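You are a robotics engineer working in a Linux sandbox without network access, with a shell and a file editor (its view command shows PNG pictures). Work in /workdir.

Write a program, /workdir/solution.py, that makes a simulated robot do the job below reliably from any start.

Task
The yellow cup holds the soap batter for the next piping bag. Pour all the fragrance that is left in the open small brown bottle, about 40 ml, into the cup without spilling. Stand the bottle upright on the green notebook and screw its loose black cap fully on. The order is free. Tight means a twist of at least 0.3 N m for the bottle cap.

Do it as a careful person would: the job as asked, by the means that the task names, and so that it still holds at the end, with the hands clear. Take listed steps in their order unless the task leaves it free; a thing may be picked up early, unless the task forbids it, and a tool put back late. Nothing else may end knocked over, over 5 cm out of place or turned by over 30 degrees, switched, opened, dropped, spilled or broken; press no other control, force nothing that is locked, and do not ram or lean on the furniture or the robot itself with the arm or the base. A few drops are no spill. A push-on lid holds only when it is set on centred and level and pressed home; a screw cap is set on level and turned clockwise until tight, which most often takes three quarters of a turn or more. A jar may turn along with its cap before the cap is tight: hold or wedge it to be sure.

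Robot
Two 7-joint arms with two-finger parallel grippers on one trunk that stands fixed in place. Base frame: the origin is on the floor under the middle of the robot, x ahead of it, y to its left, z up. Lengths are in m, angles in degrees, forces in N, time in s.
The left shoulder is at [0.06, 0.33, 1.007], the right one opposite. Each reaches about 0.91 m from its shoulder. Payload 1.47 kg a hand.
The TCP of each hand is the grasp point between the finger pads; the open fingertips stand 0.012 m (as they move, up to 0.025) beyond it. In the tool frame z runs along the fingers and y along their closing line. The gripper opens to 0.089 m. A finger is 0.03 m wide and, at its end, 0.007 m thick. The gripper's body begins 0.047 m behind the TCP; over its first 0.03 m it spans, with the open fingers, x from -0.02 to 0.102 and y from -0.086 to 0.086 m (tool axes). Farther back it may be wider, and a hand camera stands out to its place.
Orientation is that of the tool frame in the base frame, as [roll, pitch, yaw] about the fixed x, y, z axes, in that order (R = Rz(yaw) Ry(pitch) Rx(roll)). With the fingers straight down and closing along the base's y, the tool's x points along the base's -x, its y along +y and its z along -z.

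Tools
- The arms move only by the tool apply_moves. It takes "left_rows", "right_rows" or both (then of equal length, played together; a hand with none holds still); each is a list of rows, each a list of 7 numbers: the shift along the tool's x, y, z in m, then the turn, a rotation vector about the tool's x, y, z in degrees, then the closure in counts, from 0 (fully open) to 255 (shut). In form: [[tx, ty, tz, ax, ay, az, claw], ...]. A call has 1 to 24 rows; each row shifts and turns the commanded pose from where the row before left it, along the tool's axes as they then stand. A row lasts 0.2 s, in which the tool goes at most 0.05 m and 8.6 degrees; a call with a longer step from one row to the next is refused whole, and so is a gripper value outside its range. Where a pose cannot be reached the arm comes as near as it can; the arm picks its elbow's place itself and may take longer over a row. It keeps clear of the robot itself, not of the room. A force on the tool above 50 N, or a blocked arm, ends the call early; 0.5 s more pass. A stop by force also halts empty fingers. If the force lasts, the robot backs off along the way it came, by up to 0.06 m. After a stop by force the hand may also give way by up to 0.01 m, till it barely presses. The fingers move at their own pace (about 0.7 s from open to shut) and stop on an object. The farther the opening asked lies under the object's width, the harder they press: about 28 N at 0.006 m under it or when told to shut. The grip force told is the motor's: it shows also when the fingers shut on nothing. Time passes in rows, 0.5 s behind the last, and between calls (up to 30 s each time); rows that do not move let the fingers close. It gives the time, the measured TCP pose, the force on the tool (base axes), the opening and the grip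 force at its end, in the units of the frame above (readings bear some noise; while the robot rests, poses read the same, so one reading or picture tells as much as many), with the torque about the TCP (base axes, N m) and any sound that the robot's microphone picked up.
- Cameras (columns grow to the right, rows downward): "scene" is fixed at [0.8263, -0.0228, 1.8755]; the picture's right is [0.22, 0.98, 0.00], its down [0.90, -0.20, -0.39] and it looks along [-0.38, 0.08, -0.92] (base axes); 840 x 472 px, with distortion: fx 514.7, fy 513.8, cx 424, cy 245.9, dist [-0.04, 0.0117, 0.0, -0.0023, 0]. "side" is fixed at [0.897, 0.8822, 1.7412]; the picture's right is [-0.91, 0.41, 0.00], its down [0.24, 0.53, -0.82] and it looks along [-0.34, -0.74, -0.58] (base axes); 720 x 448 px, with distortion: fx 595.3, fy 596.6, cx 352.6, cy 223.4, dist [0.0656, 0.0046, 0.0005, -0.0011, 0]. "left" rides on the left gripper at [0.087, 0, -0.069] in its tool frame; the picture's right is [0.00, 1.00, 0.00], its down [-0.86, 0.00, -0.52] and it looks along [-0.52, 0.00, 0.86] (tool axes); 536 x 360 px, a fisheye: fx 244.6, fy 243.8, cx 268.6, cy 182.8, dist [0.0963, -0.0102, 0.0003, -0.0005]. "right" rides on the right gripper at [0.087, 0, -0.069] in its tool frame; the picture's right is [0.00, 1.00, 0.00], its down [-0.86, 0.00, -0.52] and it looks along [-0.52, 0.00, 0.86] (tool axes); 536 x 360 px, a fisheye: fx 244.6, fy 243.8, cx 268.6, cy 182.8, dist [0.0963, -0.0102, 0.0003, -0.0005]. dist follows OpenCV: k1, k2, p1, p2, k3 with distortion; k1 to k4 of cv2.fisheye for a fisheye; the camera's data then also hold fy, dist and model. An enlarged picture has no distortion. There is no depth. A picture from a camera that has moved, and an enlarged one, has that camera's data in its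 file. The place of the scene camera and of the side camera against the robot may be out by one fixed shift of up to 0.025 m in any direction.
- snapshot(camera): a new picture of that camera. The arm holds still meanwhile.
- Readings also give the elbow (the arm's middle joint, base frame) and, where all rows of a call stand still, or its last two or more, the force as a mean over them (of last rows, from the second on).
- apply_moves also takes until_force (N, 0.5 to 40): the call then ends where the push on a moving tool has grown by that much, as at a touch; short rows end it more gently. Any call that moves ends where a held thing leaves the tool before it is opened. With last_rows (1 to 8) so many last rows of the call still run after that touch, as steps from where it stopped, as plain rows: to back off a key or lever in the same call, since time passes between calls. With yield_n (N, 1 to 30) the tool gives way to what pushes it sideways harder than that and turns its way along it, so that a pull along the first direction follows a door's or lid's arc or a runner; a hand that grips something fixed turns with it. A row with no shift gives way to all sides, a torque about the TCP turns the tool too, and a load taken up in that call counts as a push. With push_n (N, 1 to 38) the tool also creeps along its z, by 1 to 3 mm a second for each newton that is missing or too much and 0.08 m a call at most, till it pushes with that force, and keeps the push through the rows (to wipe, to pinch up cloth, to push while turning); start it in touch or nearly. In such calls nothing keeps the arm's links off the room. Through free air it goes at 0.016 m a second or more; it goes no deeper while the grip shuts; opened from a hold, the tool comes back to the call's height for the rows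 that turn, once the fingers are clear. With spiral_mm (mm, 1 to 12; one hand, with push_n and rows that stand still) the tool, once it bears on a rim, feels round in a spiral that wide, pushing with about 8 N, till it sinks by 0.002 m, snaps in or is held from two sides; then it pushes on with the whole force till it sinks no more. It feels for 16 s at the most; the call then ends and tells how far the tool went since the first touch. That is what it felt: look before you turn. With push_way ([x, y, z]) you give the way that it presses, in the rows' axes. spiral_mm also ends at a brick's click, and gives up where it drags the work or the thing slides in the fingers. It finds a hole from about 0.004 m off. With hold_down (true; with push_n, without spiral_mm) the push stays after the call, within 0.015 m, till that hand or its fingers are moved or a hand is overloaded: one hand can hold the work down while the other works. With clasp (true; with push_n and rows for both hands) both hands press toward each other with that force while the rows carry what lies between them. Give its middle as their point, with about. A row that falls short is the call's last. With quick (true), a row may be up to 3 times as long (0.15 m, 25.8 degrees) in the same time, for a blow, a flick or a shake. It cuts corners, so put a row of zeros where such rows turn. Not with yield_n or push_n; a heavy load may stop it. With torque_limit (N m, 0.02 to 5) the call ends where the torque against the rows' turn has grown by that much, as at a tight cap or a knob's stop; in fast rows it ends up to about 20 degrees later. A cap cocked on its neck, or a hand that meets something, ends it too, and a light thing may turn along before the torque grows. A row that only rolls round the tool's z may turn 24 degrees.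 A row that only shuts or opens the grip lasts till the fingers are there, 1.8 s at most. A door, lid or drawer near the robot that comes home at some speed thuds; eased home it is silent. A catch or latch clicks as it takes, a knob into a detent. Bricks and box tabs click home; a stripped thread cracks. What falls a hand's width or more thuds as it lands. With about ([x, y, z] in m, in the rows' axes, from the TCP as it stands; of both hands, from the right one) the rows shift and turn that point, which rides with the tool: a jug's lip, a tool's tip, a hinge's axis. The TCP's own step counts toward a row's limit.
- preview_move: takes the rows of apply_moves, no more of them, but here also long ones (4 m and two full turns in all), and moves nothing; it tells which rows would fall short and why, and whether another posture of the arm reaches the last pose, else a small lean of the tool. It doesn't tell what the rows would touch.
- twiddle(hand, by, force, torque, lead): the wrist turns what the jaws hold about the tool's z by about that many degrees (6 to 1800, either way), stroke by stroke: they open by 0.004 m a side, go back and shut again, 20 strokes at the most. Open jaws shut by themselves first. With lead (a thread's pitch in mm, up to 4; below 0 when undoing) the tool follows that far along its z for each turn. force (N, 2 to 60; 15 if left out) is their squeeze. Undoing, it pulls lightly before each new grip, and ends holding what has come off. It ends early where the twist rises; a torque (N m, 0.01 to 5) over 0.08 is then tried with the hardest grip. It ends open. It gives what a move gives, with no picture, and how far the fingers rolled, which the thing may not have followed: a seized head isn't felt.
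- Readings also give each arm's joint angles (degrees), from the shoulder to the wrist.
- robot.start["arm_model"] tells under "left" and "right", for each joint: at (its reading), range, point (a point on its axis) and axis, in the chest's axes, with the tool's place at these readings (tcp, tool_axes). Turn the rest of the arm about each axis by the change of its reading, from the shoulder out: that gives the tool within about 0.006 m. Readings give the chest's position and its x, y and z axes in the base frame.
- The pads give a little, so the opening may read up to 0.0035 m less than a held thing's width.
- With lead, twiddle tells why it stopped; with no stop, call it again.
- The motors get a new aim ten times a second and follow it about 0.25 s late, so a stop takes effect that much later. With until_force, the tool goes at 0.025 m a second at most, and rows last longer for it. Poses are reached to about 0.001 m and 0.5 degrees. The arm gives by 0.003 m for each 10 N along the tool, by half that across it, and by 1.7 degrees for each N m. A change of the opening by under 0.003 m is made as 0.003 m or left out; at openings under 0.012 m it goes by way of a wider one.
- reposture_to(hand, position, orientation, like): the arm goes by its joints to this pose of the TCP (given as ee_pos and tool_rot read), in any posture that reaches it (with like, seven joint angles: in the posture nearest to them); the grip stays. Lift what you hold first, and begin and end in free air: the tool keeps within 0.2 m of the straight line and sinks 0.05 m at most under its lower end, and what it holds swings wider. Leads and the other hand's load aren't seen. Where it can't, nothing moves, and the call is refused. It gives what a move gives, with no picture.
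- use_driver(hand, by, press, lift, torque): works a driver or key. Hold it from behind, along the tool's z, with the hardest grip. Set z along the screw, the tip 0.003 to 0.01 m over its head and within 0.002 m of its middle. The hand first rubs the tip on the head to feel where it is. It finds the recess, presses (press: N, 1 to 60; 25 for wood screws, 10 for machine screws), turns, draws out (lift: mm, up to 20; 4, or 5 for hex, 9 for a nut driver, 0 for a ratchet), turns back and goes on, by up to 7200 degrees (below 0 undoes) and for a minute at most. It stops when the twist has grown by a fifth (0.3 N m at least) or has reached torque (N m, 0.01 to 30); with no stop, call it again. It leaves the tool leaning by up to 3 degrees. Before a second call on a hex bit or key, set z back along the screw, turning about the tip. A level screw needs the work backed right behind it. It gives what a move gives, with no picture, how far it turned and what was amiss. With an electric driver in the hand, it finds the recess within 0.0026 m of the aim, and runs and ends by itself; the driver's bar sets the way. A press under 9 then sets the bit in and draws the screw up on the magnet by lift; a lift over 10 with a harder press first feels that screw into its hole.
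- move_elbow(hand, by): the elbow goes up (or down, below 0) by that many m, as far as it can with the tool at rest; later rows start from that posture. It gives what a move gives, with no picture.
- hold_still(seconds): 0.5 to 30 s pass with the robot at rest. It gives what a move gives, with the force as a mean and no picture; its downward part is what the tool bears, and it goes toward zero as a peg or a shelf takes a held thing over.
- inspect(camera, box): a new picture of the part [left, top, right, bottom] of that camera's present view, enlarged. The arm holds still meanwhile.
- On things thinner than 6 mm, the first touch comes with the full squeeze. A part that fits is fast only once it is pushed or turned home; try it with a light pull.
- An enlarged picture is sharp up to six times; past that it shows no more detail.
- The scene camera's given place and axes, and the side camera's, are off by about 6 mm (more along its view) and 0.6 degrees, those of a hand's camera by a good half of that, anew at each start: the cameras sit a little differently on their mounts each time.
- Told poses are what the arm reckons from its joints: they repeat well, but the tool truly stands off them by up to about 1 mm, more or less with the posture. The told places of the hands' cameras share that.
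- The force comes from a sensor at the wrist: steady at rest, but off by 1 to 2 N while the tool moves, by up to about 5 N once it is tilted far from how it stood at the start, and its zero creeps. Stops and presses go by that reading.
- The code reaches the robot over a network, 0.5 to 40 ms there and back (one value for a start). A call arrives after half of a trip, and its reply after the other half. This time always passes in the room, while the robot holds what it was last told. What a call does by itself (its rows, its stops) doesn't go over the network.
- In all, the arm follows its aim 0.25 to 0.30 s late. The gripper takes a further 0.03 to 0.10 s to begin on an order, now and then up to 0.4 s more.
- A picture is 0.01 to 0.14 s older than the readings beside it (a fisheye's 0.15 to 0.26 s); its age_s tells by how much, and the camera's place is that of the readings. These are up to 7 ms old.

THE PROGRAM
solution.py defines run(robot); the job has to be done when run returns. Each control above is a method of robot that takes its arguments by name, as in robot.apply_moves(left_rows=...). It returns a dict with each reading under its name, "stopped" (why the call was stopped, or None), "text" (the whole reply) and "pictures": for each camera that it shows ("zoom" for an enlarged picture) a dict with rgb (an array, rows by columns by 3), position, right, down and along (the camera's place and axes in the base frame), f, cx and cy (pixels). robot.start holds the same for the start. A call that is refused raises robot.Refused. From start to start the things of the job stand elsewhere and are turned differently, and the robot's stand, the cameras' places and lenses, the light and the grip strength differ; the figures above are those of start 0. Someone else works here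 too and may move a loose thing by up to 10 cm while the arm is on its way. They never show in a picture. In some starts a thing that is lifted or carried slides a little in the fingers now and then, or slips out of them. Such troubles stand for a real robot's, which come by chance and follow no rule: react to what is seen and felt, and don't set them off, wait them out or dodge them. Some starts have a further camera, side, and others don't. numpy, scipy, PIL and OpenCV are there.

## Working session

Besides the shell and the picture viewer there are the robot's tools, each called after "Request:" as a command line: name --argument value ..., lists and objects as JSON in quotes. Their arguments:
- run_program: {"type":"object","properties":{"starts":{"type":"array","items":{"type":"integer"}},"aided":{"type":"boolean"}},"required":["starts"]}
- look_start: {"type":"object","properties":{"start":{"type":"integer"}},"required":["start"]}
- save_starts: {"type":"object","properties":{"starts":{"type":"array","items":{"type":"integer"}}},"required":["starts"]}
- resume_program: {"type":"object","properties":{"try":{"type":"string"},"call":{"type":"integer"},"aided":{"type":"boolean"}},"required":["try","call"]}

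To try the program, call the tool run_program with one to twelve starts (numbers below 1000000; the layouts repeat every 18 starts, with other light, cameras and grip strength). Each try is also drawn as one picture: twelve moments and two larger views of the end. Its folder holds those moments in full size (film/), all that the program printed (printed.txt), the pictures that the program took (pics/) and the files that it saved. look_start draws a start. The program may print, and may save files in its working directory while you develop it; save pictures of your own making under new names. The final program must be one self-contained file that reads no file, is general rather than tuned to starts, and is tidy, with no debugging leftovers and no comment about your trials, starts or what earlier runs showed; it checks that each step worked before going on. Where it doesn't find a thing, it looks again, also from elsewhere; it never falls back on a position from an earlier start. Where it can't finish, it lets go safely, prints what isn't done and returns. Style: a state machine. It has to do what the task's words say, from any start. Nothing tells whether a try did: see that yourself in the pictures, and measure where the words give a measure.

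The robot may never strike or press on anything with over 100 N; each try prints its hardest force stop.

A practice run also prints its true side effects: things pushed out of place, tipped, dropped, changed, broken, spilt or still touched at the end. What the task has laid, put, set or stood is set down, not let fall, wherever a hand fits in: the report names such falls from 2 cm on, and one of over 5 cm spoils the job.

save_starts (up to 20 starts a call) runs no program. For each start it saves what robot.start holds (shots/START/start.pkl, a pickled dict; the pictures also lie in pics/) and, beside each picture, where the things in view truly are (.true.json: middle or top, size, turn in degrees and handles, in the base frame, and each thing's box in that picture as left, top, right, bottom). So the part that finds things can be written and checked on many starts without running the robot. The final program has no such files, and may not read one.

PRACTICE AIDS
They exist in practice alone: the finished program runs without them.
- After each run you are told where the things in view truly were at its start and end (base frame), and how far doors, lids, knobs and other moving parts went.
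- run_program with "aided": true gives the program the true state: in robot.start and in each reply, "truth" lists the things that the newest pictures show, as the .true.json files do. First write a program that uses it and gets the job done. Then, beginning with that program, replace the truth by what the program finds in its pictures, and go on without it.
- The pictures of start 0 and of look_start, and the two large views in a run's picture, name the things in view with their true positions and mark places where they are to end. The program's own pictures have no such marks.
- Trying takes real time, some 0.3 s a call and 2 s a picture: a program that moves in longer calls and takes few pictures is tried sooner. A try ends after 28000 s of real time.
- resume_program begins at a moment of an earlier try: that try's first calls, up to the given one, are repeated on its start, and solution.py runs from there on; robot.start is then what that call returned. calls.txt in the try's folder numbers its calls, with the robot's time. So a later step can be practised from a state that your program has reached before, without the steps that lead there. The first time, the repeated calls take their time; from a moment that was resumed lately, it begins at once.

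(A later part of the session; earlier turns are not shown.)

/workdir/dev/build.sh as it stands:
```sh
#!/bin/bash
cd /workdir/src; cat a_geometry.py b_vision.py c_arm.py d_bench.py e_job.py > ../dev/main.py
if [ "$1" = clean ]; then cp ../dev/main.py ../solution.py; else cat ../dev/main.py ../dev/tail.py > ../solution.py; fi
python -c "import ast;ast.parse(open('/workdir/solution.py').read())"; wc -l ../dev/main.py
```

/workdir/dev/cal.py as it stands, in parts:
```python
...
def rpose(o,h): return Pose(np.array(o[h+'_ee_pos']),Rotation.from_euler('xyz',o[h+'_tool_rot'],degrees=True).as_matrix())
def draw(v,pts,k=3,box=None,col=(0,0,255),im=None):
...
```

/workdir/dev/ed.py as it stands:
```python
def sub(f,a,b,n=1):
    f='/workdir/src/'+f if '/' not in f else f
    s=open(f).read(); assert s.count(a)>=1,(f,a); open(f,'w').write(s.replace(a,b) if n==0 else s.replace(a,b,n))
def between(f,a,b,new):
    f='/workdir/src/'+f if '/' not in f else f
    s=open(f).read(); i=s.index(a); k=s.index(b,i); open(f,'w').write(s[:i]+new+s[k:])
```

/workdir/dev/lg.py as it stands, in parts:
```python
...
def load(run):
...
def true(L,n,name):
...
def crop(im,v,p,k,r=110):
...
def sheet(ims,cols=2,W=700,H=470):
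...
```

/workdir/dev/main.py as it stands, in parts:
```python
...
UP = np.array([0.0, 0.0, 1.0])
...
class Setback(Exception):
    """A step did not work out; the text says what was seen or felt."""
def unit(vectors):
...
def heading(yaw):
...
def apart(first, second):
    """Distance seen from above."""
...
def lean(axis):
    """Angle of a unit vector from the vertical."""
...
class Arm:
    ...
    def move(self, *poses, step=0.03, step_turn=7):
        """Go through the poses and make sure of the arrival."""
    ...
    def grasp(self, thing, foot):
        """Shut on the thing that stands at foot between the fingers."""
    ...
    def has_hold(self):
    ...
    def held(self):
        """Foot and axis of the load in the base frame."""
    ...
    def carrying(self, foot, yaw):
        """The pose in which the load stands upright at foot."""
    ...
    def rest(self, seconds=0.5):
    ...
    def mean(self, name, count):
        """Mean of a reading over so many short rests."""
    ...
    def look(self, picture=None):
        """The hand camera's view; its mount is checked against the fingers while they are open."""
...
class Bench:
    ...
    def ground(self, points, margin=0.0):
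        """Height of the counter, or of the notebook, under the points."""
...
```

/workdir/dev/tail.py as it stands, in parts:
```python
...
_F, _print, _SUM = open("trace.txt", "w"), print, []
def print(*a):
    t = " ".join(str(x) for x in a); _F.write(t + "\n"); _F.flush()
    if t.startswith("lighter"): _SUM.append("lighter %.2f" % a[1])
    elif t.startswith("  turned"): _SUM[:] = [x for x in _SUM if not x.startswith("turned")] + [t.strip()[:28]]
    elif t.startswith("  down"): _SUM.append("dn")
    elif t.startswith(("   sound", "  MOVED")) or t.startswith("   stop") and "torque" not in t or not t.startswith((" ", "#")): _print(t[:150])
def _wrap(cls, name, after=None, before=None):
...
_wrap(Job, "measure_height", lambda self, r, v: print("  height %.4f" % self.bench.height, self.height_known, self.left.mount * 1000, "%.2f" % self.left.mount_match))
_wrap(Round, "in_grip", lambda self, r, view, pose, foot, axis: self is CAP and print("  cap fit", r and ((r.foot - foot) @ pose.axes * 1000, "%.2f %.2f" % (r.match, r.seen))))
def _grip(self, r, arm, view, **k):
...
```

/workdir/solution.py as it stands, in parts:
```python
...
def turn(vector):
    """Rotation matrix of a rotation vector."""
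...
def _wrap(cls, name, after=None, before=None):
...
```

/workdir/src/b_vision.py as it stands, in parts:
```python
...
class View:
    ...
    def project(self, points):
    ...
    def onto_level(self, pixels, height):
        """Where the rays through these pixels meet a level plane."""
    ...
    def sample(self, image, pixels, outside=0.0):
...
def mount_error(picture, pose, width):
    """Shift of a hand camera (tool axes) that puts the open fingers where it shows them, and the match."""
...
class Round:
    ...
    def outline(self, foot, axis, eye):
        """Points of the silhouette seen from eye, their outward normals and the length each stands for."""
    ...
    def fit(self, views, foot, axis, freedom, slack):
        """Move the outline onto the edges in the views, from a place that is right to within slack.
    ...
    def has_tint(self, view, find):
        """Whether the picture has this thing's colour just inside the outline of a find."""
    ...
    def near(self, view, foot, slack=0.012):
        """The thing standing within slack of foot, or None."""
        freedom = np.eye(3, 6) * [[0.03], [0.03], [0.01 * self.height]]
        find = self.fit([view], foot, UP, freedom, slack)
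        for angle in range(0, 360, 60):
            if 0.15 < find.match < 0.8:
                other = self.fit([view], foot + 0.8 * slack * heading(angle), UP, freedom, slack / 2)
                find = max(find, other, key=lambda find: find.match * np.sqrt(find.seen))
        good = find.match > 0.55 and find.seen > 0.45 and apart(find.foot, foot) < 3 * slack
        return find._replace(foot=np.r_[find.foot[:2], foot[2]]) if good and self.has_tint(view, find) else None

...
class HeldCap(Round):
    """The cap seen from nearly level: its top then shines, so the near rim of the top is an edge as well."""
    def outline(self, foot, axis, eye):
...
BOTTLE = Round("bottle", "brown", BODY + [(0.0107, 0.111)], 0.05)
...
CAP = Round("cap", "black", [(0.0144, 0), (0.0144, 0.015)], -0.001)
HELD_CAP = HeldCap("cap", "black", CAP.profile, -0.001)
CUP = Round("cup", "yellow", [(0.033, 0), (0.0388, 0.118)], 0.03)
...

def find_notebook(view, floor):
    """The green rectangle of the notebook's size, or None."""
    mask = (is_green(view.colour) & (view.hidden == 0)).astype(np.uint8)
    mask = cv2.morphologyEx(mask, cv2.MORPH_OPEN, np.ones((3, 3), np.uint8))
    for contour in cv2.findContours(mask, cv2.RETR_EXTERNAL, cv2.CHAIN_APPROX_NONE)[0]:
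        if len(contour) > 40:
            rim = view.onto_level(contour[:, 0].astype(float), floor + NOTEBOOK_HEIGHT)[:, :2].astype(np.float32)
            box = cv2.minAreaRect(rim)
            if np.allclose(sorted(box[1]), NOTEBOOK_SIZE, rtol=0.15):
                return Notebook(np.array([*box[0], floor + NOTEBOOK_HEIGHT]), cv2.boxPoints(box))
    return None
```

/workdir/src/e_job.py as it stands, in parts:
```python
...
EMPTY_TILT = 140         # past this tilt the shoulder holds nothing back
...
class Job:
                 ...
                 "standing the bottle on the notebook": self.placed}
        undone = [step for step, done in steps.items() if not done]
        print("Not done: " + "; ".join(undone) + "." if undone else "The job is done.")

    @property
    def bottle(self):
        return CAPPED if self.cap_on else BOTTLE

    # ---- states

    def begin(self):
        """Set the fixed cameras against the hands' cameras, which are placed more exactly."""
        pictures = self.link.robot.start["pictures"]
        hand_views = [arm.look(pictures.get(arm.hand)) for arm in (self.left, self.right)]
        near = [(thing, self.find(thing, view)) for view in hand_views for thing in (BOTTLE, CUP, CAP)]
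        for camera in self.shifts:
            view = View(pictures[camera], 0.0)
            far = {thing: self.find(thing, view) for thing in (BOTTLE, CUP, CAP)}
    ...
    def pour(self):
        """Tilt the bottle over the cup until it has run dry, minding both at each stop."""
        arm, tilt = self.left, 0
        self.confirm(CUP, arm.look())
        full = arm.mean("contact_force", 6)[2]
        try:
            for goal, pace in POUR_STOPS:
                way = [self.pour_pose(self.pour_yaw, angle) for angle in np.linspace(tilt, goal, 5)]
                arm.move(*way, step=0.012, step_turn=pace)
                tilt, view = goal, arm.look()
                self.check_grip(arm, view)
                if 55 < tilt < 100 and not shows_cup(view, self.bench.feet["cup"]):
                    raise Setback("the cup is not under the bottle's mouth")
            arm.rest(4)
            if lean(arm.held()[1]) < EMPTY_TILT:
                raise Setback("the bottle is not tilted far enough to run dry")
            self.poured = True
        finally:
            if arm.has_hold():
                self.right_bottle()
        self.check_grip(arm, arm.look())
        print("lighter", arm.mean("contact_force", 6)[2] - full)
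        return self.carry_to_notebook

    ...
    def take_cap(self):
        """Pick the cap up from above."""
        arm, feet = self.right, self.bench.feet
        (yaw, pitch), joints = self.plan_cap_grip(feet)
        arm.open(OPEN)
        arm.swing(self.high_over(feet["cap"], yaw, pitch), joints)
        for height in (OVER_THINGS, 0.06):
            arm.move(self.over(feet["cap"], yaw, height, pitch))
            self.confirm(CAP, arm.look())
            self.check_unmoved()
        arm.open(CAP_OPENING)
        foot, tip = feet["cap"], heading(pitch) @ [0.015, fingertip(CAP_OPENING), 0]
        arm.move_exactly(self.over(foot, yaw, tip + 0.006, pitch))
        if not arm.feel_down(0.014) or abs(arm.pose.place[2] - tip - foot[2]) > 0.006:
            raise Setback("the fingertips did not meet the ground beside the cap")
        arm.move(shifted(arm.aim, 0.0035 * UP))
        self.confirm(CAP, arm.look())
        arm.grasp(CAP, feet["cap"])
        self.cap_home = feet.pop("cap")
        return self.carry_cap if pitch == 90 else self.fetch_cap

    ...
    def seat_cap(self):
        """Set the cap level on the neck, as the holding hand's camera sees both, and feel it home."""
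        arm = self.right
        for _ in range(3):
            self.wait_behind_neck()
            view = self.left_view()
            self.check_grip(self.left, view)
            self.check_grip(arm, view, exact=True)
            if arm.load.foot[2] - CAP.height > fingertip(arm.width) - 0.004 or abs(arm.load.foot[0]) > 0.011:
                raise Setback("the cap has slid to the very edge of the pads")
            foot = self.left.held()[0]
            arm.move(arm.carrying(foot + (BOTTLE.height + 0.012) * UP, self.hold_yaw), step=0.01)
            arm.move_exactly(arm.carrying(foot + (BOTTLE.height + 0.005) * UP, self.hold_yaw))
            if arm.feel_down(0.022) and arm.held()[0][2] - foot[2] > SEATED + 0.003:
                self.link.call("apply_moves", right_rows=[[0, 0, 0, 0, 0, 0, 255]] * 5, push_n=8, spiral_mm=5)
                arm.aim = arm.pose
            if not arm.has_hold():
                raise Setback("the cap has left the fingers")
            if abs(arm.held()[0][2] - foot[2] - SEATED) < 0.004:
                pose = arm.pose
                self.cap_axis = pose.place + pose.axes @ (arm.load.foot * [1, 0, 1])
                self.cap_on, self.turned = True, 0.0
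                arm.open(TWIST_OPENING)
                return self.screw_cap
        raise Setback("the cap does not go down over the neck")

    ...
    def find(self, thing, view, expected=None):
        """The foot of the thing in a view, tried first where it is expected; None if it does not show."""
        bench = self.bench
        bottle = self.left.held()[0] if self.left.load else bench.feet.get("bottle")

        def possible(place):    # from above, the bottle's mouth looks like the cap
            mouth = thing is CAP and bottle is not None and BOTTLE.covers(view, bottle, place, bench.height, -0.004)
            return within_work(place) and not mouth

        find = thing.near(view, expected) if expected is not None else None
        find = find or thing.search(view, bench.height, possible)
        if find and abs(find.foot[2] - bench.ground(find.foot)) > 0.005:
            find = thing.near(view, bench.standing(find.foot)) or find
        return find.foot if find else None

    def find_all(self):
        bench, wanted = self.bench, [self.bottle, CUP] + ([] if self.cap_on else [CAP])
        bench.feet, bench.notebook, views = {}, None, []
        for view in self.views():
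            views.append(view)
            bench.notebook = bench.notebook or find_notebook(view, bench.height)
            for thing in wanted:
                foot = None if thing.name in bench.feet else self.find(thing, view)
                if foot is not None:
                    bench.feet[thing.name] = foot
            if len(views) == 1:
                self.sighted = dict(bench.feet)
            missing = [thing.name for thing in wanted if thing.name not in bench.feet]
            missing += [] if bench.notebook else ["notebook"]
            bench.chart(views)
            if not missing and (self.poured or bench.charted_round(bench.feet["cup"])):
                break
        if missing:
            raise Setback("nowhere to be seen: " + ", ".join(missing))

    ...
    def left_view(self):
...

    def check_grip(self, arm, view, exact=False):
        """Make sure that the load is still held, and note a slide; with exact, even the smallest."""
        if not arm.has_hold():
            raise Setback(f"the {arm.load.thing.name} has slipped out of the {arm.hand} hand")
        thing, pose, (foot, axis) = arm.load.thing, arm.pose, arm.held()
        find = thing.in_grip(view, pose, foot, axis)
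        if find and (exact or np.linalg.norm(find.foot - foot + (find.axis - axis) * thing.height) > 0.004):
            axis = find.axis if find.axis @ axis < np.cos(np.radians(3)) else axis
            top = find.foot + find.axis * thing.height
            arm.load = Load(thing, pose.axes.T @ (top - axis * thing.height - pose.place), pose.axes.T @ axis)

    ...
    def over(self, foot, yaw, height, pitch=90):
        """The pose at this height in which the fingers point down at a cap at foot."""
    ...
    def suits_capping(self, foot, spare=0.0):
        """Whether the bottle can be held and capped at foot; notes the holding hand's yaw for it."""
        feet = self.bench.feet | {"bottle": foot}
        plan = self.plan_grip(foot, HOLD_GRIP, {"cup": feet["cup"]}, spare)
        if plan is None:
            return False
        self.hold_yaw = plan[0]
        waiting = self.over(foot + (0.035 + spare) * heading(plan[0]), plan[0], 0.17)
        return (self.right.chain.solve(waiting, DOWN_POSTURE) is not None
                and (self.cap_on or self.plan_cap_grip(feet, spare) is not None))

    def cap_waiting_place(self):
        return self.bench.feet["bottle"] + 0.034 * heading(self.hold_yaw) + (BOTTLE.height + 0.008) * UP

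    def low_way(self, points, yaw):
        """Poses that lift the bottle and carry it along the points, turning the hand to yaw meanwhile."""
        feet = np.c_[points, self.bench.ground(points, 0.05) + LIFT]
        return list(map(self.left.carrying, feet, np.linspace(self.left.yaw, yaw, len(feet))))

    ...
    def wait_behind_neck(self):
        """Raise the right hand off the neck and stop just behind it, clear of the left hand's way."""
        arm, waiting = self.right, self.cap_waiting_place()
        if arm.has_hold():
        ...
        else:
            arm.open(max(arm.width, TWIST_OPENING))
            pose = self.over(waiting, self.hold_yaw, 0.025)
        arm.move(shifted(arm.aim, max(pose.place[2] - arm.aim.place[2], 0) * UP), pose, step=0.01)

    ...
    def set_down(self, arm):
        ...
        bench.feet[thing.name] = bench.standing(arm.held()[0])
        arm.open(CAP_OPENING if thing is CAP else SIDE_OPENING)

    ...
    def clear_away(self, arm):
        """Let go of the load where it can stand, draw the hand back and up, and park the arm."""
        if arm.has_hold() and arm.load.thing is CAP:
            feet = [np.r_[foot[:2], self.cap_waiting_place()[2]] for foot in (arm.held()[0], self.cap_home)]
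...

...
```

```bash
cd /workdir/dev; cat > e.py <<'EOF'
from ed import *
sub('b_vision.py','HeldCap("cap", "black", CAP.profile, -0.001)','HeldCap("cap", "black", [(0.0143, 0), (0.0143, 0.0146), (0.0134, 0.0156)], -0.001)')
sub('b_vision.py','''        good = find.match > 0.55 and find.seen > 0.45 and apart(find.foot, foot) < 3 * slack
''','''        enough = 0.3 if self.tint == "yellow" else 0.45    # little else is yellow, but much is dark
        good = find.match > 0.55 and find.seen > enough and apart(find.foot, foot) < 3 * slack
''')
between('e_job.py','''        if find and abs(find.foot[2] - bench.ground''','''    def find_all''','''        if find is None or abs(find.foot[2] - bench.ground(find.foot)) < 0.005:
            return find and find.foot
        rise = 0.7 * thing.height * UP
        foot = view.onto_level(view.project(find.foot + rise), bench.ground(find.foot) + rise[2])[0] - rise
        find = thing.near(view, foot)
        return find.foot if find else foot

''')
sub('e_job.py','arm.grasp(CAP, feet["cap"])','arm.grasp(HELD_CAP, feet["cap"])')
sub('e_job.py','CAP_OPENING if thing is CAP else','CAP_OPENING if thing is HELD_CAP else')
sub('e_job.py','arm.load.thing is CAP','arm.load.thing is HELD_CAP')
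between('e_job.py','''    def cap_waiting_place''','''    def low_way''','''    def cap_waiting_place(self, above=0.025):
        return self.bench.feet["bottle"] + 0.036 * heading(self.hold_yaw) + (BOTTLE.height + above) * UP

''')
sub('e_job.py','(0.035 + spare) * heading(plan[0]), plan[0], 0.17)','(0.037 + spare) * heading(plan[0]), plan[0], 0.17)')
sub('e_job.py','pose = self.over(waiting, self.hold_yaw, 0.025)','pose = self.over(waiting, self.hold_yaw, 0.015)')
between('e_job.py','''            view = self.left_view()
            self.check_grip(self.left, view)''','''            if arm.load.foot[2] - CAP''','''            arm.move(arm.carrying(self.cap_waiting_place(0.003), self.hold_yaw), step=0.01)
            view = self.left_view()
            for holder in (self.left, arm):
                self.check_grip(holder, view, least=0.0)
''')
sub('e_job.py','''            arm.move(arm.carrying(foot + (BOTTLE.height + 0.012) * UP, self.hold_yaw), step=0.01)
''','''            way = [self.cap_waiting_place(0.012), foot + (BOTTLE.height + 0.012) * UP]
            arm.move(*[arm.carrying(place, self.hold_yaw) for place in way], step=0.01)
''')
between('e_job.py','''    def check_grip''','''        if not arm.has_hold():''','''    def check_grip(self, arm, view, least=0.004):
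        """Make sure that the load is still held, and note if the view shows it slid by more than least."""
''')
sub('e_job.py','if find and (exact or np.linalg.norm(find.foot - foot + (find.axis - axis) * thing.height) > 0.004):','if find and np.linalg.norm(find.foot - foot + (find.axis - axis) * thing.height) > least:')
sub('../dev/tail.py','self is CAP and print','self is HELD_CAP and print')
sub('../dev/tail.py','''and "torque" not in t''','''and "torque" not in t and "it sank" not in t''')
sub('../dev/tail.py','''    elif t.startswith("  down")''','''    elif "it sank" in t: _SUM.append("spiral")
    elif t.startswith("  down")''')
EOF
python e.py; ./build.sh
```

```text
1409 ../dev/main.py
```

Request:
run_program --starts '[6,8,9,10,11,12]' --aided true

```text
start 6: the program ran to its end; ended at 290 s after 232 calls; force stops 0; side effects: none; picture: runs/025_start6/film.png
truly, at the start (base frame, m): fragrance bottle middle [0.64, 0.126, 0.956], turned -167.0 degrees; plastic cup middle [0.591, 0.396, 0.959], turned -97.0 degrees; notebook middle [0.516, -0.147, 0.906], turned -3.0 degrees; bottle cap middle [0.5, 0.05, 0.908], turned -90.0 degrees
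truly, at the end (base frame, m): fragrance bottle middle [0.521, -0.15, 0.969], turned 156.0 degrees; plastic cup middle [0.591, 0.396, 0.959], turned -97.0 degrees; notebook middle [0.516, -0.147, 0.906], turned -3.0 degrees; silicone spatula middle [0.537, -0.58, 0.904], turned -6.0 degrees; teaspoon middle [0.58, -0.47, 0.907], turned -15.0 degrees; bottle cap middle [0.521, -0.15, 1.02], turned -80.0 degrees
truly, parts that move: yellow clip bar turns from 0 (shut) to 60 (open) degrees: 52 at the start, 52 to 52 on the way, 52 at the end; yellow clip hook turns from 0 (shut) to 20 (open) degrees: -0 at the start, -0 to -0 on the way, -0 at the end; tare key slides from 0 (shut) to 2 (open) mm: -0 at the start, -0 to -0 on the way, -0 at the end
The job is done.
cpu 14 lighter 0.25 dn turned 352 [1.012, 1.029] 0 dn

start 8: the program ran to its end; ended at 289 s after 231 calls; force stops 0; side effects: none; picture: runs/025_start8/film.png
truly, at the start (base frame, m): fragrance bottle middle [0.68, 0.13, 0.956], turned -68.0 degrees; plastic cup middle [0.652, 0.276, 0.959], turned -126.0 degrees; notebook middle [0.536, -0.241, 0.906], turned -96.0 degrees; bottle cap middle [0.55, 0.05, 0.908], turned -90.0 degrees
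truly, at the end (base frame, m): fragrance bottle middle [0.541, -0.251, 0.969], turned -120.0 degrees; plastic cup middle [0.652, 0.276, 0.959], turned -126.0 degrees; notebook middle [0.536, -0.241, 0.906], turned -96.0 degrees; bottle cap middle [0.541, -0.251, 1.02], turned -82.0 degrees; silicone spatula middle [0.587, -0.58, 0.904], turned -6.0 degrees; teaspoon middle [0.63, -0.47, 0.907], turned -15.0 degrees
truly, parts that move: yellow clip bar turns from 0 (shut) to 60 (open) degrees: 52 at the start, 52 to 52 on the way, 52 at the end; yellow clip hook turns from 0 (shut) to 20 (open) degrees: -0 at the start, -0 to -0 on the way, -0 at the end; tare key slides from 0 (shut) to 2 (open) mm: -0 at the start, -0 to -0 on the way, -0 at the end
The job is done.
cpu 13 lighter 0.45 dn turned 353 [1.013, 1.029] 0 dn

start 9: the program ran to its end; ended at 297 s after 236 calls; force stops 0; side effects: none; picture: runs/025_start9/film.png
truly, at the start (base frame, m): fragrance bottle middle [0.598, 0.061, 0.956], turned 163.0 degrees; plastic cup middle [0.622, 0.265, 0.959], turned 86.0 degrees; notebook middle [0.563, -0.308, 0.906], turned -89.0 degrees; bottle cap middle [0.5, 0.0, 0.908], turned -90.0 degrees
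truly, at the end (base frame, m): fragrance bottle middle [0.559, -0.317, 0.969], turned 126.0 degrees; plastic cup middle [0.622, 0.265, 0.959], turned 86.0 degrees; notebook middle [0.563, -0.308, 0.906], turned -89.0 degrees; bottle cap middle [0.559, -0.317, 1.02], turned -80.0 degrees; teaspoon middle [0.58, -0.52, 0.907], turned -15.0 degrees; silicone spatula middle [0.537, -0.63, 0.904], turned -6.0 degrees
truly, parts that move: yellow clip bar turns from 0 (shut) to 60 (open) degrees: 52 at the start, 52 to 52 on the way, 52 at the end; yellow clip hook turns from 0 (shut) to 20 (open) degrees: -0 at the start, -0 to -0 on the way, -0 at the end; tare key slides from 0 (shut) to 2 (open) mm: -0 at the start, -0 to -0 on the way, -0 at the end; top right unit drawer slides from 0 (shut) to 475 (open) mm: 0 at the start, 0 to 0 on the way, 0 at the end
The job is done.
cpu 15 lighter 0.45 dn turned 353 [1.013, 1.029] 0 dn

start 10: the program ran to its end; ended at 293 s after 238 calls; force stops 0; side effects: none; picture: runs/025_start10/film.png
truly, at the start (base frame, m): fragrance bottle middle [0.599, 0.031, 0.956], turned 77.0 degrees; plastic cup middle [0.534, 0.309, 0.959], turned -14.0 degrees; notebook middle [0.455, -0.2, 0.906], turned -3.0 degrees; bottle cap middle [0.45, 0.05, 0.908], turned -90.0 degrees
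truly, at the end (base frame, m): fragrance bottle middle [0.462, -0.2, 0.969], turned 50.0 degrees; plastic cup middle [0.534, 0.309, 0.959], turned -14.0 degrees; notebook middle [0.455, -0.2, 0.906], turned -3.0 degrees; silicone spatula middle [0.488, -0.58, 0.904], turned -6.0 degrees; teaspoon middle [0.53, -0.47, 0.907], turned -15.0 degrees; bottle cap middle [0.462, -0.2, 1.02], turned -80.0 degrees; batter jug middle [0.711, -0.621, 0.973], turned 30.0 degrees
truly, parts that move: tare key slides from 0 (shut) to 2 (open) mm: -0 at the start, -0 to -0 on the way, -0 at the end; yellow clip bar turns from 0 (shut) to 60 (open) degrees: 52 at the start, 52 to 52 on the way, 52 at the end; yellow clip hook turns from 0 (shut) to 20 (open) degrees: -0 at the start, -0 to -0 on the way, -0 at the end
The job is done.
cpu 14 lighter 1.03 dn turned 353 [1.013, 1.029] 0 dn

start 11: the program ran to its end; ended at 287 s after 231 calls; force stops 0; side effects: none; picture: runs/025_start11/film.png
truly, at the start (base frame, m): fragrance bottle middle [0.719, 0.013, 0.956], turned -34.0 degrees; plastic cup middle [0.686, 0.192, 0.959], turned 180.0 degrees; notebook middle [0.553, -0.316, 0.906], turned 132.0 degrees
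truly, at the end (base frame, m): fragrance bottle middle [0.55, -0.311, 0.969], turned -60.0 degrees; plastic cup middle [0.686, 0.192, 0.959], turned 180.0 degrees; notebook middle [0.553, -0.316, 0.906], turned 132.0 degrees; bottle cap middle [0.55, -0.311, 1.02], turned -81.0 degrees; silicone spatula middle [0.587, -0.63, 0.904], turned -6.0 degrees; teaspoon middle [0.63, -0.52, 0.907], turned -15.0 degrees
truly, parts that move: tare key slides from 0 (shut) to 2 (open) mm: -0 at the start, -0 to -0 on the way, -0 at the end; yellow clip bar turns from 0 (shut) to 60 (open) degrees: 52 at the start, 52 to 52 on the way, 52 at the end; yellow clip hook turns from 0 (shut) to 20 (open) degrees: -0 at the start, -0 to -0 on the way, -0 at the end
The job is done.
cpu 11 lighter 0.27 dn turned 353 [1.013, 1.029] 0 dn

start 12: the program ran to its end; ended at 294 s after 230 calls; force stops 0; side effects: none; picture: runs/025_start12/film.png
truly, at the start (base frame, m): fragrance bottle middle [0.6, 0.047, 0.956], turned 107.0 degrees; plastic cup middle [0.626, 0.26, 0.959], turned 24.0 degrees; notebook middle [0.574, -0.234, 0.906], turned 149.0 degrees; bottle cap middle [0.5, 0.0, 0.908], turned -90.0 degrees
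truly, at the end (base frame, m): fragrance bottle middle [0.577, -0.23, 0.969], turned 75.0 degrees; plastic cup middle [0.626, 0.26, 0.959], turned 24.0 degrees; notebook middle [0.574, -0.234, 0.906], turned 149.0 degrees; teaspoon middle [0.58, -0.52, 0.907], turned -15.0 degrees; silicone spatula middle [0.537, -0.63, 0.904], turned -6.0 degrees; bottle cap middle [0.577, -0.23, 1.02], turned -79.0 degrees
truly, parts that move: yellow clip bar turns from 0 (shut) to 60 (open) degrees: 52 at the start, 52 to 52 on the way, 52 at the end; yellow clip hook turns from 0 (shut) to 20 (open) degrees: -0 at the start, -0 to -0 on the way, -0 at the end; tare key slides from 0 (shut) to 2 (open) mm: -0 at the start, -0 to -0 on the way, -0 at the end
The job is done.
cpu 16 lighter 0.32 dn turned 351 [1.012, 1.028] 0 dn
```

```bash
cd /workdir/dev; cat > q7.py <<'EOF'
from lg import *
L=load('025_start8'); ns=sorted(L)
for n in (ns[1],ns[-1]):
    for t in L[n][2]['truth']:
        if 'bottle' in t['name'] or 'cup' in t['name']: print(n,t)
print([(n,L[n][0]) for n in ns if 35<n<90])
print(L[ns[12]][2]['text'][:300])
EOF
python q7.py; python sh.py 025_start8 40-80:left 4 400; grep -n "^#" ../runs/025_start8/trace.txt
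```

```text
10 {'name': 'fragrance bottle', 'centre': [0.68, 0.13, 0.956], 'size': [0.048, 0.048, 0.112], 'yaw': -68.0, 'tilt': 0, 'foot_top_z': [0.9, 1.012]}
10 {'name': 'plastic cup', 'centre': [0.652, 0.276, 0.959], 'size': [0.078, 0.076, 0.118], 'yaw': -126.0, 'tilt': 0, 'foot_top_z': [0.9, 1.018]}
10 {'name': 'bottle cap', 'centre': [0.55, 0.05, 0.908], 'size': [0.029, 0.029, 0.016], 'yaw': -90.0, 'tilt': 0, 'foot_top_z': [0.9, 0.916]}
231 {'name': 'fragrance bottle', 'centre': [0.541, -0.251, 0.969], 'size': [0.048, 0.048, 0.112], 'yaw': -120.0, 'tilt': 0, 'foot_top_z': [0.913, 1.025]}
231 {'name': 'plastic cup', 'centre': [0.652, 0.276, 0.959], 'size': [0.078, 0.076, 0.118], 'yaw': -126.0, 'tilt': 0, 'foot_top_z': [0.9, 1.018]}
231 {'name': 'bottle cap', 'centre': [0.541, -0.251, 1.02], 'size': [0.029, 0.029, 0.016], 'yaw': -82.0, 'tilt': 0, 'foot_top_z': [1.012, 1.028]}
[(38, 'left'), (39, 'scene'), (41, 'left'), (50, 'left'), (53, 'left'), (56, 'left'), (59, 'left'), (62, 'left'), (65, 'left'), (68, 'left'), (73, 'left'), (82, 'left'), (83, 'scene'), (86, 'left'), (87, 'scene')]
taken
1:# begin 0 t 0.0
2:# recover 0 t 0.0
3:# survey 4 t 14.8
4:# take_bottle 5 t 14.8
10:# carry_to_cup 27 t 35.0
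12:# pour 39 t 45.5
18:# carry_to_notebook 79 t 99.7
21:# recover 110 t 129.6
22:# survey 115 t 136.8
23:# take_cap 116 t 136.8
28:# carry_cap 135 t 157.0
29:# hold_bottle 137 t 164.7
33:# seat_cap 155 t 181.7
38:# screw_cap 165 t 192.6
49:# recover 217 t 267.6
52:# survey 230 t 289.1
```

View /workdir/m0.png

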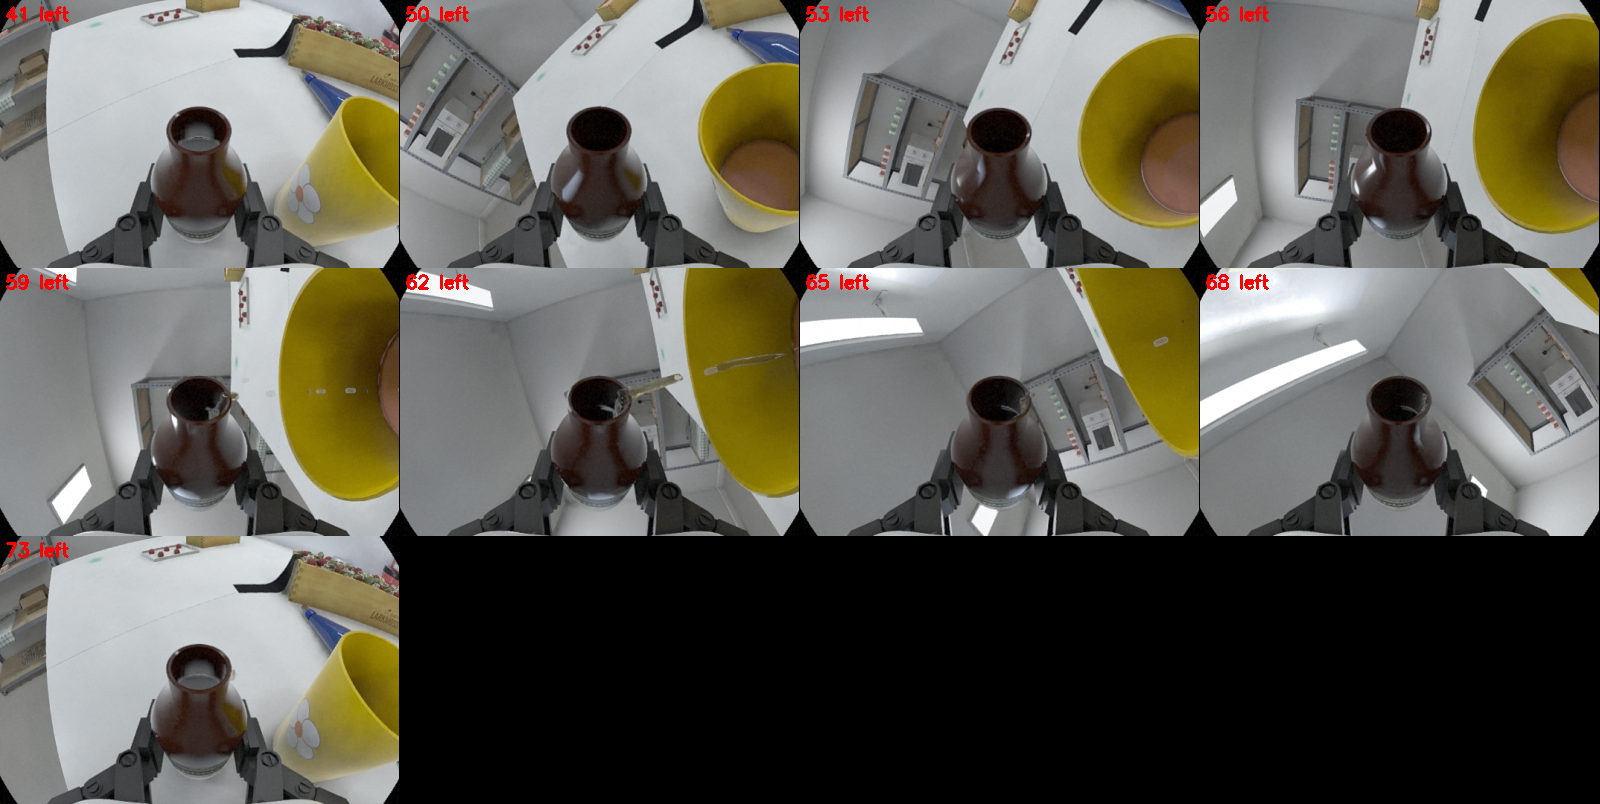

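```bash
cd /workdir/dev; cat > e.py <<'EOF'
from ed import *
sub('b_vision.py','''def find_notebook(''','''def shows_drips(first, second, mouth):
    """Whether two views from one place differ, by more than their grain, in the air under the mouth."""
    change = np.abs(second.colour - first.colour).mean(axis=2)
    across = unit(np.cross(mouth - second.eye, UP))
    aside, down = np.mgrid[-0.014:0.014:40j, 0:0.06:120j, ][..., None]
    change = second.sample(cv2.GaussianBlur(change, (0, 0), 1), second.project(mouth + aside * across - down * UP))
    print("  drips %.3f %.3f" % (change.max(), np.median(change)))
    return change.max() > 0.03 + 4 * np.median(change)


def find_notebook(''')
sub('e_job.py','''        full = arm.mean("contact_force", 6)[2]
''','')
sub('e_job.py','''        print("lighter", arm.mean("contact_force", 6)[2] - full)
''','')
sub('e_job.py','''            arm.rest(4)
            if lean(arm.held()[1]) < EMPTY_TILT:
                raise Setback("the bottle is not tilted far enough to run dry")
''','''                if tilt > 70: shows_drips(view, arm.look(), self.mouth())  #DEV
            if lean(arm.held()[1]) < EMPTY_TILT:
                raise Setback("the bottle is not tilted far enough to run dry")
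            for _ in range(5):
                arm.rest(2)
                if not shows_drips(arm.look(), arm.look(), self.mouth()):
                    break
''')
sub('e_job.py','''    # ---- states
''','''    def mouth(self):
        foot, axis = self.left.held()
        return foot + BOTTLE.height * axis

    # ---- states
''')
sub('../dev/tail.py','''if t.startswith("lighter"): _SUM.append("lighter %.2f" % a[1])''','''if t.startswith("  drips"): _SUM.append(t[8:].replace("0.", ".").replace(" ", "/"))''')
EOF
python e.py; ./build.sh
```

```text
1425 ../dev/main.py
```

Request:
run_program --starts '[13,14,15,16,17,0]' --aided true

```text
start 13: the program ran to its end; ended at 292 s after 241 calls; force stops 0; side effects: none; picture: runs/026_start13/film.png
truly, at the start (base frame, m): fragrance bottle middle [0.778, 0.065, 0.956], turned -125.0 degrees; plastic cup middle [0.68, 0.207, 0.959], turned -161.0 degrees; notebook middle [0.629, -0.259, 0.906], turned 151.0 degrees; bottle cap middle [0.55, 0.05, 0.908], turned -90.0 degrees
truly, at the end (base frame, m): fragrance bottle middle [0.632, -0.257, 0.969], turned -160.0 degrees; plastic cup middle [0.68, 0.207, 0.959], turned -161.0 degrees; notebook middle [0.629, -0.259, 0.906], turned 151.0 degrees; silicone spatula middle [0.588, -0.58, 0.904], turned -6.0 degrees; bottle cap middle [0.632, -0.257, 1.02], turned -80.0 degrees; teaspoon middle [0.63, -0.47, 0.907], turned -15.0 degrees
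truly, parts that move: yellow clip bar turns from 0 (shut) to 60 (open) degrees: 52 at the start, 52 to 52 on the way, 52 at the end; tare key slides from 0 (shut) to 2 (open) mm: -0 at the start, -0 to -0 on the way, -0 at the end; yellow clip hook turns from 0 (shut) to 20 (open) degrees: -0 at the start, -0 to -0 on the way, -0 at the end; top right unit drawer slides from 0 (shut) to 475 (open) mm: 0 at the start, 0 to 0 on the way, 0 at the end
The job is done.
cpu 14 .022/.005 .642/.007 .678/.006 .319/.005 .146/.003 .017/.003 dn turned 353 [1.013, 1.029] 0 dn

start 14: the program ran to its end; ended at 279 s after 233 calls; force stops 0; side effects: none; picture: runs/026_start14/film.png
truly, at the start (base frame, m): fragrance bottle middle [0.666, -0.036, 0.956], turned 61.0 degrees; plastic cup middle [0.666, 0.157, 0.959], turned -36.0 degrees; notebook middle [0.57, -0.298, 0.906], turned 105.0 degrees; bottle cap middle [0.55, 0.0, 0.908], turned -90.0 degrees
truly, at the end (base frame, m): fragrance bottle middle [0.57, -0.301, 0.969], turned 31.0 degrees; plastic cup middle [0.666, 0.157, 0.959], turned -36.0 degrees; notebook middle [0.57, -0.298, 0.906], turned 105.0 degrees; bottle cap middle [0.57, -0.301, 1.02], turned -79.0 degrees; silicone spatula middle [0.588, -0.63, 0.904], turned -6.0 degrees; teaspoon middle [0.63, -0.52, 0.907], turned -15.0 degrees
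truly, parts that move: tare key slides from 0 (shut) to 2 (open) mm: -0 at the start, -0 to -0 on the way, -0 at the end; yellow clip bar turns from 0 (shut) to 60 (open) degrees: 52 at the start, 52 to 52 on the way, 52 at the end; yellow clip hook turns from 0 (shut) to 20 (open) degrees: -0 at the start, -0 to -0 on the way, -0 at the end
The job is done.
cpu 13 .040/.005 .631/.006 .841/.005 .315/.007 .161/.003 .021/.003 dn turned 351 [1.012, 1.028] 0 dn

start 15: the program ran to its end; ended at 295 s after 241 calls; force stops 0; side effects: none; picture: runs/026_start15/film.png
truly, at the start (base frame, m): fragrance bottle middle [0.692, 0.066, 0.956], turned 153.0 degrees; plastic cup middle [0.675, 0.233, 0.959], turned -115.0 degrees; notebook middle [0.562, -0.248, 0.906], turned -45.0 degrees; bottle cap middle [0.55, 0.05, 0.908], turned -90.0 degrees
truly, at the end (base frame, m): fragrance bottle middle [0.561, -0.255, 0.969], turned 123.0 degrees; plastic cup middle [0.675, 0.233, 0.959], turned -115.0 degrees; notebook middle [0.562, -0.248, 0.906], turned -45.0 degrees; bottle cap middle [0.561, -0.255, 1.02], turned -84.0 degrees; silicone spatula middle [0.587, -0.58, 0.904], turned -6.0 degrees; teaspoon middle [0.63, -0.47, 0.907], turned -15.0 degrees
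truly, parts that move: tare key slides from 0 (shut) to 2 (open) mm: -0 at the start, -0 to -0 on the way, -0 at the end; yellow clip bar turns from 0 (shut) to 60 (open) degrees: 52 at the start, 52 to 52 on the way, 52 at the end; yellow clip hook turns from 0 (shut) to 20 (open) degrees: -0 at the start, -0 to -0 on the way, -0 at the end
The job is done.
cpu 15 .037/.010 .604/.014 .656/.014 .281/.014 .143/.008 .031/.008 dn dn turned 356 [1.013, 1.029] 0 dn

start 16: the program ran to its end; ended at 319 s after 275 calls; force stops 0; side effects: none; picture: runs/026_start16/film.png
truly, at the start (base frame, m): fragrance bottle middle [0.687, 0.007, 0.956], turned -162.0 degrees; plastic cup middle [0.593, 0.141, 0.959], turned -167.0 degrees; notebook middle [0.498, -0.312, 0.906], turned -157.0 degrees; bottle cap middle [0.5, 0.0, 0.908], turned -90.0 degrees
truly, at the end (base frame, m): fragrance bottle middle [0.501, -0.311, 0.969], turned 153.0 degrees; plastic cup middle [0.593, 0.141, 0.959], turned -167.0 degrees; notebook middle [0.498, -0.312, 0.906], turned -157.0 degrees; bottle cap middle [0.501, -0.311, 1.02], turned -85.0 degrees; teaspoon middle [0.58, -0.52, 0.907], turned -15.0 degrees; silicone spatula middle [0.537, -0.63, 0.904], turned -6.0 degrees
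truly, parts that move: yellow clip bar turns from 0 (shut) to 60 (open) degrees: 52 at the start, 52 to 52 on the way, 52 at the end; tare key slides from 0 (shut) to 2 (open) mm: -0 at the start, -0 to -0 on the way, -0 at the end; yellow clip hook turns from 0 (shut) to 20 (open) degrees: -0 at the start, -0 to -0 on the way, -0 at the end; top right unit drawer slides from 0 (shut) to 475 (open) mm: 0 at the start, 0 to 0 on the way, 0 at the end
take_cap: the cap is not where it was seen
The job is done.
cpu 16 dn .011/.003 .338/.006 .735/.006 .247/.006 .169/.003 .012/.003 dn turned 361 [1.012, 1.028] 0 dn

start 17: the program ran to its end; ended at 279 s after 224 calls; force stops 0; side effects: none; picture: runs/026_start17/film.png
truly, at the start (base frame, m): fragrance bottle middle [0.584, -0.051, 0.956], turned 69.0 degrees; plastic cup middle [0.588, 0.147, 0.959], turned 78.0 degrees; notebook middle [0.555, -0.218, 0.906], turned 93.0 degrees; bottle cap middle [0.5, 0.0, 0.908], turned -90.0 degrees
truly, at the end (base frame, m): fragrance bottle middle [0.551, -0.224, 0.969], turned 47.0 degrees; plastic cup middle [0.588, 0.147, 0.959], turned 78.0 degrees; notebook middle [0.555, -0.218, 0.906], turned 93.0 degrees; bottle cap middle [0.551, -0.224, 1.02], turned -79.0 degrees; teaspoon middle [0.58, -0.52, 0.907], turned -15.0 degrees; silicone spatula middle [0.538, -0.63, 0.904], turned -6.0 degrees
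truly, parts that move: tare key slides from 0 (shut) to 2 (open) mm: -0 at the start, -0 to -0 on the way, -0 at the end; yellow clip bar turns from 0 (shut) to 60 (open) degrees: 52 at the start, 52 to 52 on the way, 52 at the end; yellow clip hook turns from 0 (shut) to 20 (open) degrees: -0 at the start, -0 to -0 on the way, -0 at the end
The job is done.
cpu 15 .024/.005 .974/.007 1.108/.008 .424/.006 .197/.004 .021/.003 dn turned 351 [1.012, 1.028] 0 dn

start 0: the program ran to its end; ended at 284 s after 233 calls; force stops 0; side effects: none; picture: runs/026_start0/film.png
truly, at the start (base frame, m): fragrance bottle middle [0.763, 0.027, 0.956], turned -143.0 degrees; plastic cup middle [0.662, 0.186, 0.959], turned 84.0 degrees; notebook middle [0.615, -0.152, 0.906], turned -7.0 degrees; bottle cap middle [0.55, 0.05, 0.908], turned -90.0 degrees
truly, at the end (base frame, m): fragrance bottle middle [0.613, -0.156, 0.969], turned 177.0 degrees; plastic cup middle [0.662, 0.186, 0.959], turned 84.0 degrees; notebook middle [0.615, -0.152, 0.906], turned -7.0 degrees; silicone spatula middle [0.588, -0.58, 0.904], turned -6.0 degrees; teaspoon middle [0.63, -0.47, 0.907], turned -15.0 degrees
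truly, parts that move: tare key slides from 0 (shut) to 2 (open) mm: -0 at the start, -0 to -0 on the way, -0 at the end; yellow clip bar turns from 0 (shut) to 60 (open) degrees: 52 at the start, 52 to 52 on the way, 52 at the end; yellow clip hook turns from 0 (shut) to 20 (open) degrees: -0 at the start, -0 to -0 on the way, -0 at the end
The job is done.
cpu 12 .036/.009 .247/.011 .855/.012 .345/.010 .180/.006 .058/.007 .051/.006 dn turned 353 [1.013, 1.029] 0 dn
```

```bash
cd /workdir/dev; grep -B6 -A8 "^take_cap" ../runs/026_start16/trace.txt | cut -c1-140; cat > e.py <<'EOF'
from ed import *
sub('b_vision.py','0.03 + 4 * np.median','0.05 + 4 * np.median')
sub('b_vision.py','''    print("  drips %.3f %.3f" % (change.max(), np.median(change)))
''','')
sub('b_vision.py','120j, ]','120j]')
sub('e_job.py','''                if tilt > 70: shows_drips(view, arm.look(), self.mouth())  #DEV
''','')
EOF
python e.py; ./build.sh; cat >> ../solution.py <<'EOF'
def _tilt(self, r, arm, view, **k):
    if arm.hand == "right": arm.load = arm.load._replace(axis=turn([0, -9 if self.link.robot.start["pictures"].get("side") else 12, 0]) @ arm.load.axis)
_wrap(Job, "check_grip", _tilt)
EOF
```

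```text
# recover 124 t 131.9
# survey 129 t 139.2
# take_cap 130 t 139.2
  confirm cap err [-1.2  5.0 -2.3] tilt 0
  confirm cap err [-2.0  1.5 -2.3] tilt 0
  feel True z 0.9236 
take_cap: the cap is not where it was seen
# recover 148 t 157.1
# survey 153 t 165.1
# take_cap 154 t 165.1
  confirm cap err [-1.4  1.6 -2.3] tilt 0
  confirm cap err [-2.3  1.6 -2.3] tilt 0
  feel True z 0.9236 
  confirm cap err [-2.7  1.6 -2.3] tilt 0
# carry_cap 173 t 182.6
1423 ../dev/main.py
```

Request:
run_program --starts '[5]' --aided true

```text
start 5: the program ran to its end; ended at 267 s after 211 calls; force stops 0; side effects: none; picture: runs/027_start5/film.png
truly, at the start (base frame, m): fragrance bottle middle [0.655, 0.026, 0.956], turned -178.0 degrees; plastic cup middle [0.666, 0.197, 0.959], turned -30.0 degrees; notebook middle [0.531, -0.137, 0.906], turned 99.0 degrees; bottle cap middle [0.55, 0.0, 0.908], turned -90.0 degrees
truly, at the end (base frame, m): fragrance bottle middle [0.529, -0.137, 0.969], turned 162.0 degrees; plastic cup middle [0.666, 0.197, 0.959], turned -30.0 degrees; notebook middle [0.531, -0.137, 0.906], turned 99.0 degrees; silicone spatula middle [0.588, -0.63, 0.904], turned -6.0 degrees; teaspoon middle [0.63, -0.52, 0.907], turned -15.0 degrees; bottle cap middle [0.529, -0.137, 1.02], turned -80.0 degrees
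truly, parts that move: tare key slides from 0 (shut) to 2 (open) mm: -0 at the start, -0 to -0 on the way, -0 at the end; yellow clip bar turns from 0 (shut) to 60 (open) degrees: 52 at the start, 52 to 52 on the way, 52 at the end; yellow clip hook turns from 0 (shut) to 20 (open) degrees: -0 at the start, -0 to -0 on the way, -0 at the end
The job is done.
cpu 13 dn turned 352 [1.012, 1.028] 0 dn
```

```bash
cd /workdir/dev; grep -A18 "# seat_cap" ../runs/027_start5/trace.txt | cut -c1-120; cat > q7.py <<'EOF'
from lg import *
L=load('026_start16'); ims=[]
for n in L:
    if L[n][0]=='right' and 130<n<175:
        c,rd,o=L[n]; p=rpose(rd,'right'); m,mm=mount_error(o['pictures'][c],p,rd['right_gripper_width']); 
        if rd['right_gripper_width']>.07: mount=m*1000
        v=view(L,n,mount); ft=true(L,n,'cap')-.0023*UP; f=CAP.fit([v],ft,UP,np.eye(3,6)*[[.03],[.03],[.00015]],.012); print(n,m*1000,mm,(f.foot-ft)*1000,f.match,f.seen,CAP.has_tint(v,f))
        if n in range(140,150) or n>168: ims.append(crop(draw(v,CAP.outline(f.foot,UP,v.eye)[0],4),v,ft,4,250))
sheet(ims,3,450,450)
EOF
python q7.py; grep height ../runs/02[456]*/trace.txt | cut -c9-
```

```text
# seat_cap 135 t 160.0
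  grip 139 l [-45.1  -0.6  19.0] 15 err [-1.4  2.1  0.6] tilt 0 w 0.0456
  cap fit (array([ 2.8, -0.8,  0.1]), '0.99 0.61')
  grip 139 r [ 2.5 -0.8 26.2] 90 err [-0.9  1.6  0.2] tilt 0 w 0.0288
  feel True z 1.0421 foot 1.0166
# screw_cap 145 t 171.2
  turned 70 [1.015, 1.031] 0
  turned 140 [1.014, 1.03] 0
  turned 210 [1.014, 1.03] 0
  turned 280 [1.013, 1.029] 0
   stop 182 stopped in row 17 (right hand): the torque grew by the amount asked; the commanded pose is
  step 63 0.24
  step 68 0.34
  step 71 0.39
  step 72 0.43
  turned 352 [1.012, 1.028] 0
# recover 197 t 246.2
  feel True z 0.9621 foot 0.9137
  down {'bottle': [528, -135, 913], 'cup': [665, 203, 900]}
135 [ 2.7  0.3 -4.8] 0.5439036624534149 [-1.   1.7 -0. ] 1.0 1.0 True
139 [ 3.2  0.7 -6.3] 0.8113057003107345 [-2.   1.5  0.1] 1.0 1.0 True
148 [ 3.3  0.7 -6.5] 0.644939900497887 [-2.4  1.5  0. ] 0.5067878155549885 1.0 True
159 [ 2.9  0.3 -4.8] 0.5416566305828409 [-0.9  1.8 -0. ] 1.0 1.0 True
163 [ 3.3  0.8 -6.1] 0.8083957307418036 [-2.1  1.5  0. ] 1.0 1.0 True
172 [ 3.7  0.6 -6.5] 0.6663324325083441 [-2.4  1.4  0. ] 0.8386400026519539 1.0 True
024_start2/trace.txt:  height 0.8992 True [ 0.1  0.2 -3.6] 0.87
024_start3/trace.txt:  height 0.9007 True [0.6 0.3 0.6] 0.93
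024_start4/trace.txt:  height 0.8993 True [-4.1 -0.3  2.3] 0.92
024_start5/trace.txt:  height 0.8999 True [-1.5  0.9 -1.9] 0.92
024_start6/trace.txt:  height 0.9000 False [-2.0 -1.6 -1.4] 0.93
024_start6/trace.txt:  height 0.8982 True [-2.0 -1.6 -1.4] 0.93
024_start7/trace.txt:  height 0.8987 True [-0.1 -1.1 -0.7] 0.87
025_start10/trace.txt:  height 0.8988 True [-2.8  1.5 -1.4] 0.77
025_start11/trace.txt:  height 0.9001 True [0.7 2.2 3.7] 0.84
025_start12/trace.txt:  height 0.8999 True [-6.5 -3.5  2.6] 0.85
025_start6/trace.txt:  height 0.8989 True [-1.7 -2.0 -1.3] 0.93
025_start8/trace.txt:  height 0.8986 True [ 2.2 -0.1  1.1] 0.90
025_start9/trace.txt:  height 0.8991 True [-2.4 -0.1  2.3] 0.92
026_start0/trace.txt:  height 0.8983 True [-3.2 -1.9  0.7] 0.84
026_start13/trace.txt:  height 0.9001 True [-2.7  0.4  4.7] 0.93
026_start14/trace.txt:  height 0.8995 True [-8.0 -2.8  0.4] 0.90
026_start15/trace.txt:  height 0.8989 True [-3.4 -0.5  8.3] 0.94
026_start16/trace.txt:  height 0.8977 True [ 3.2 -1.9 -4.2] 0.88
026_start17/trace.txt:  height 0.8989 True [-0.9  1.1  3.7] 0.90
```

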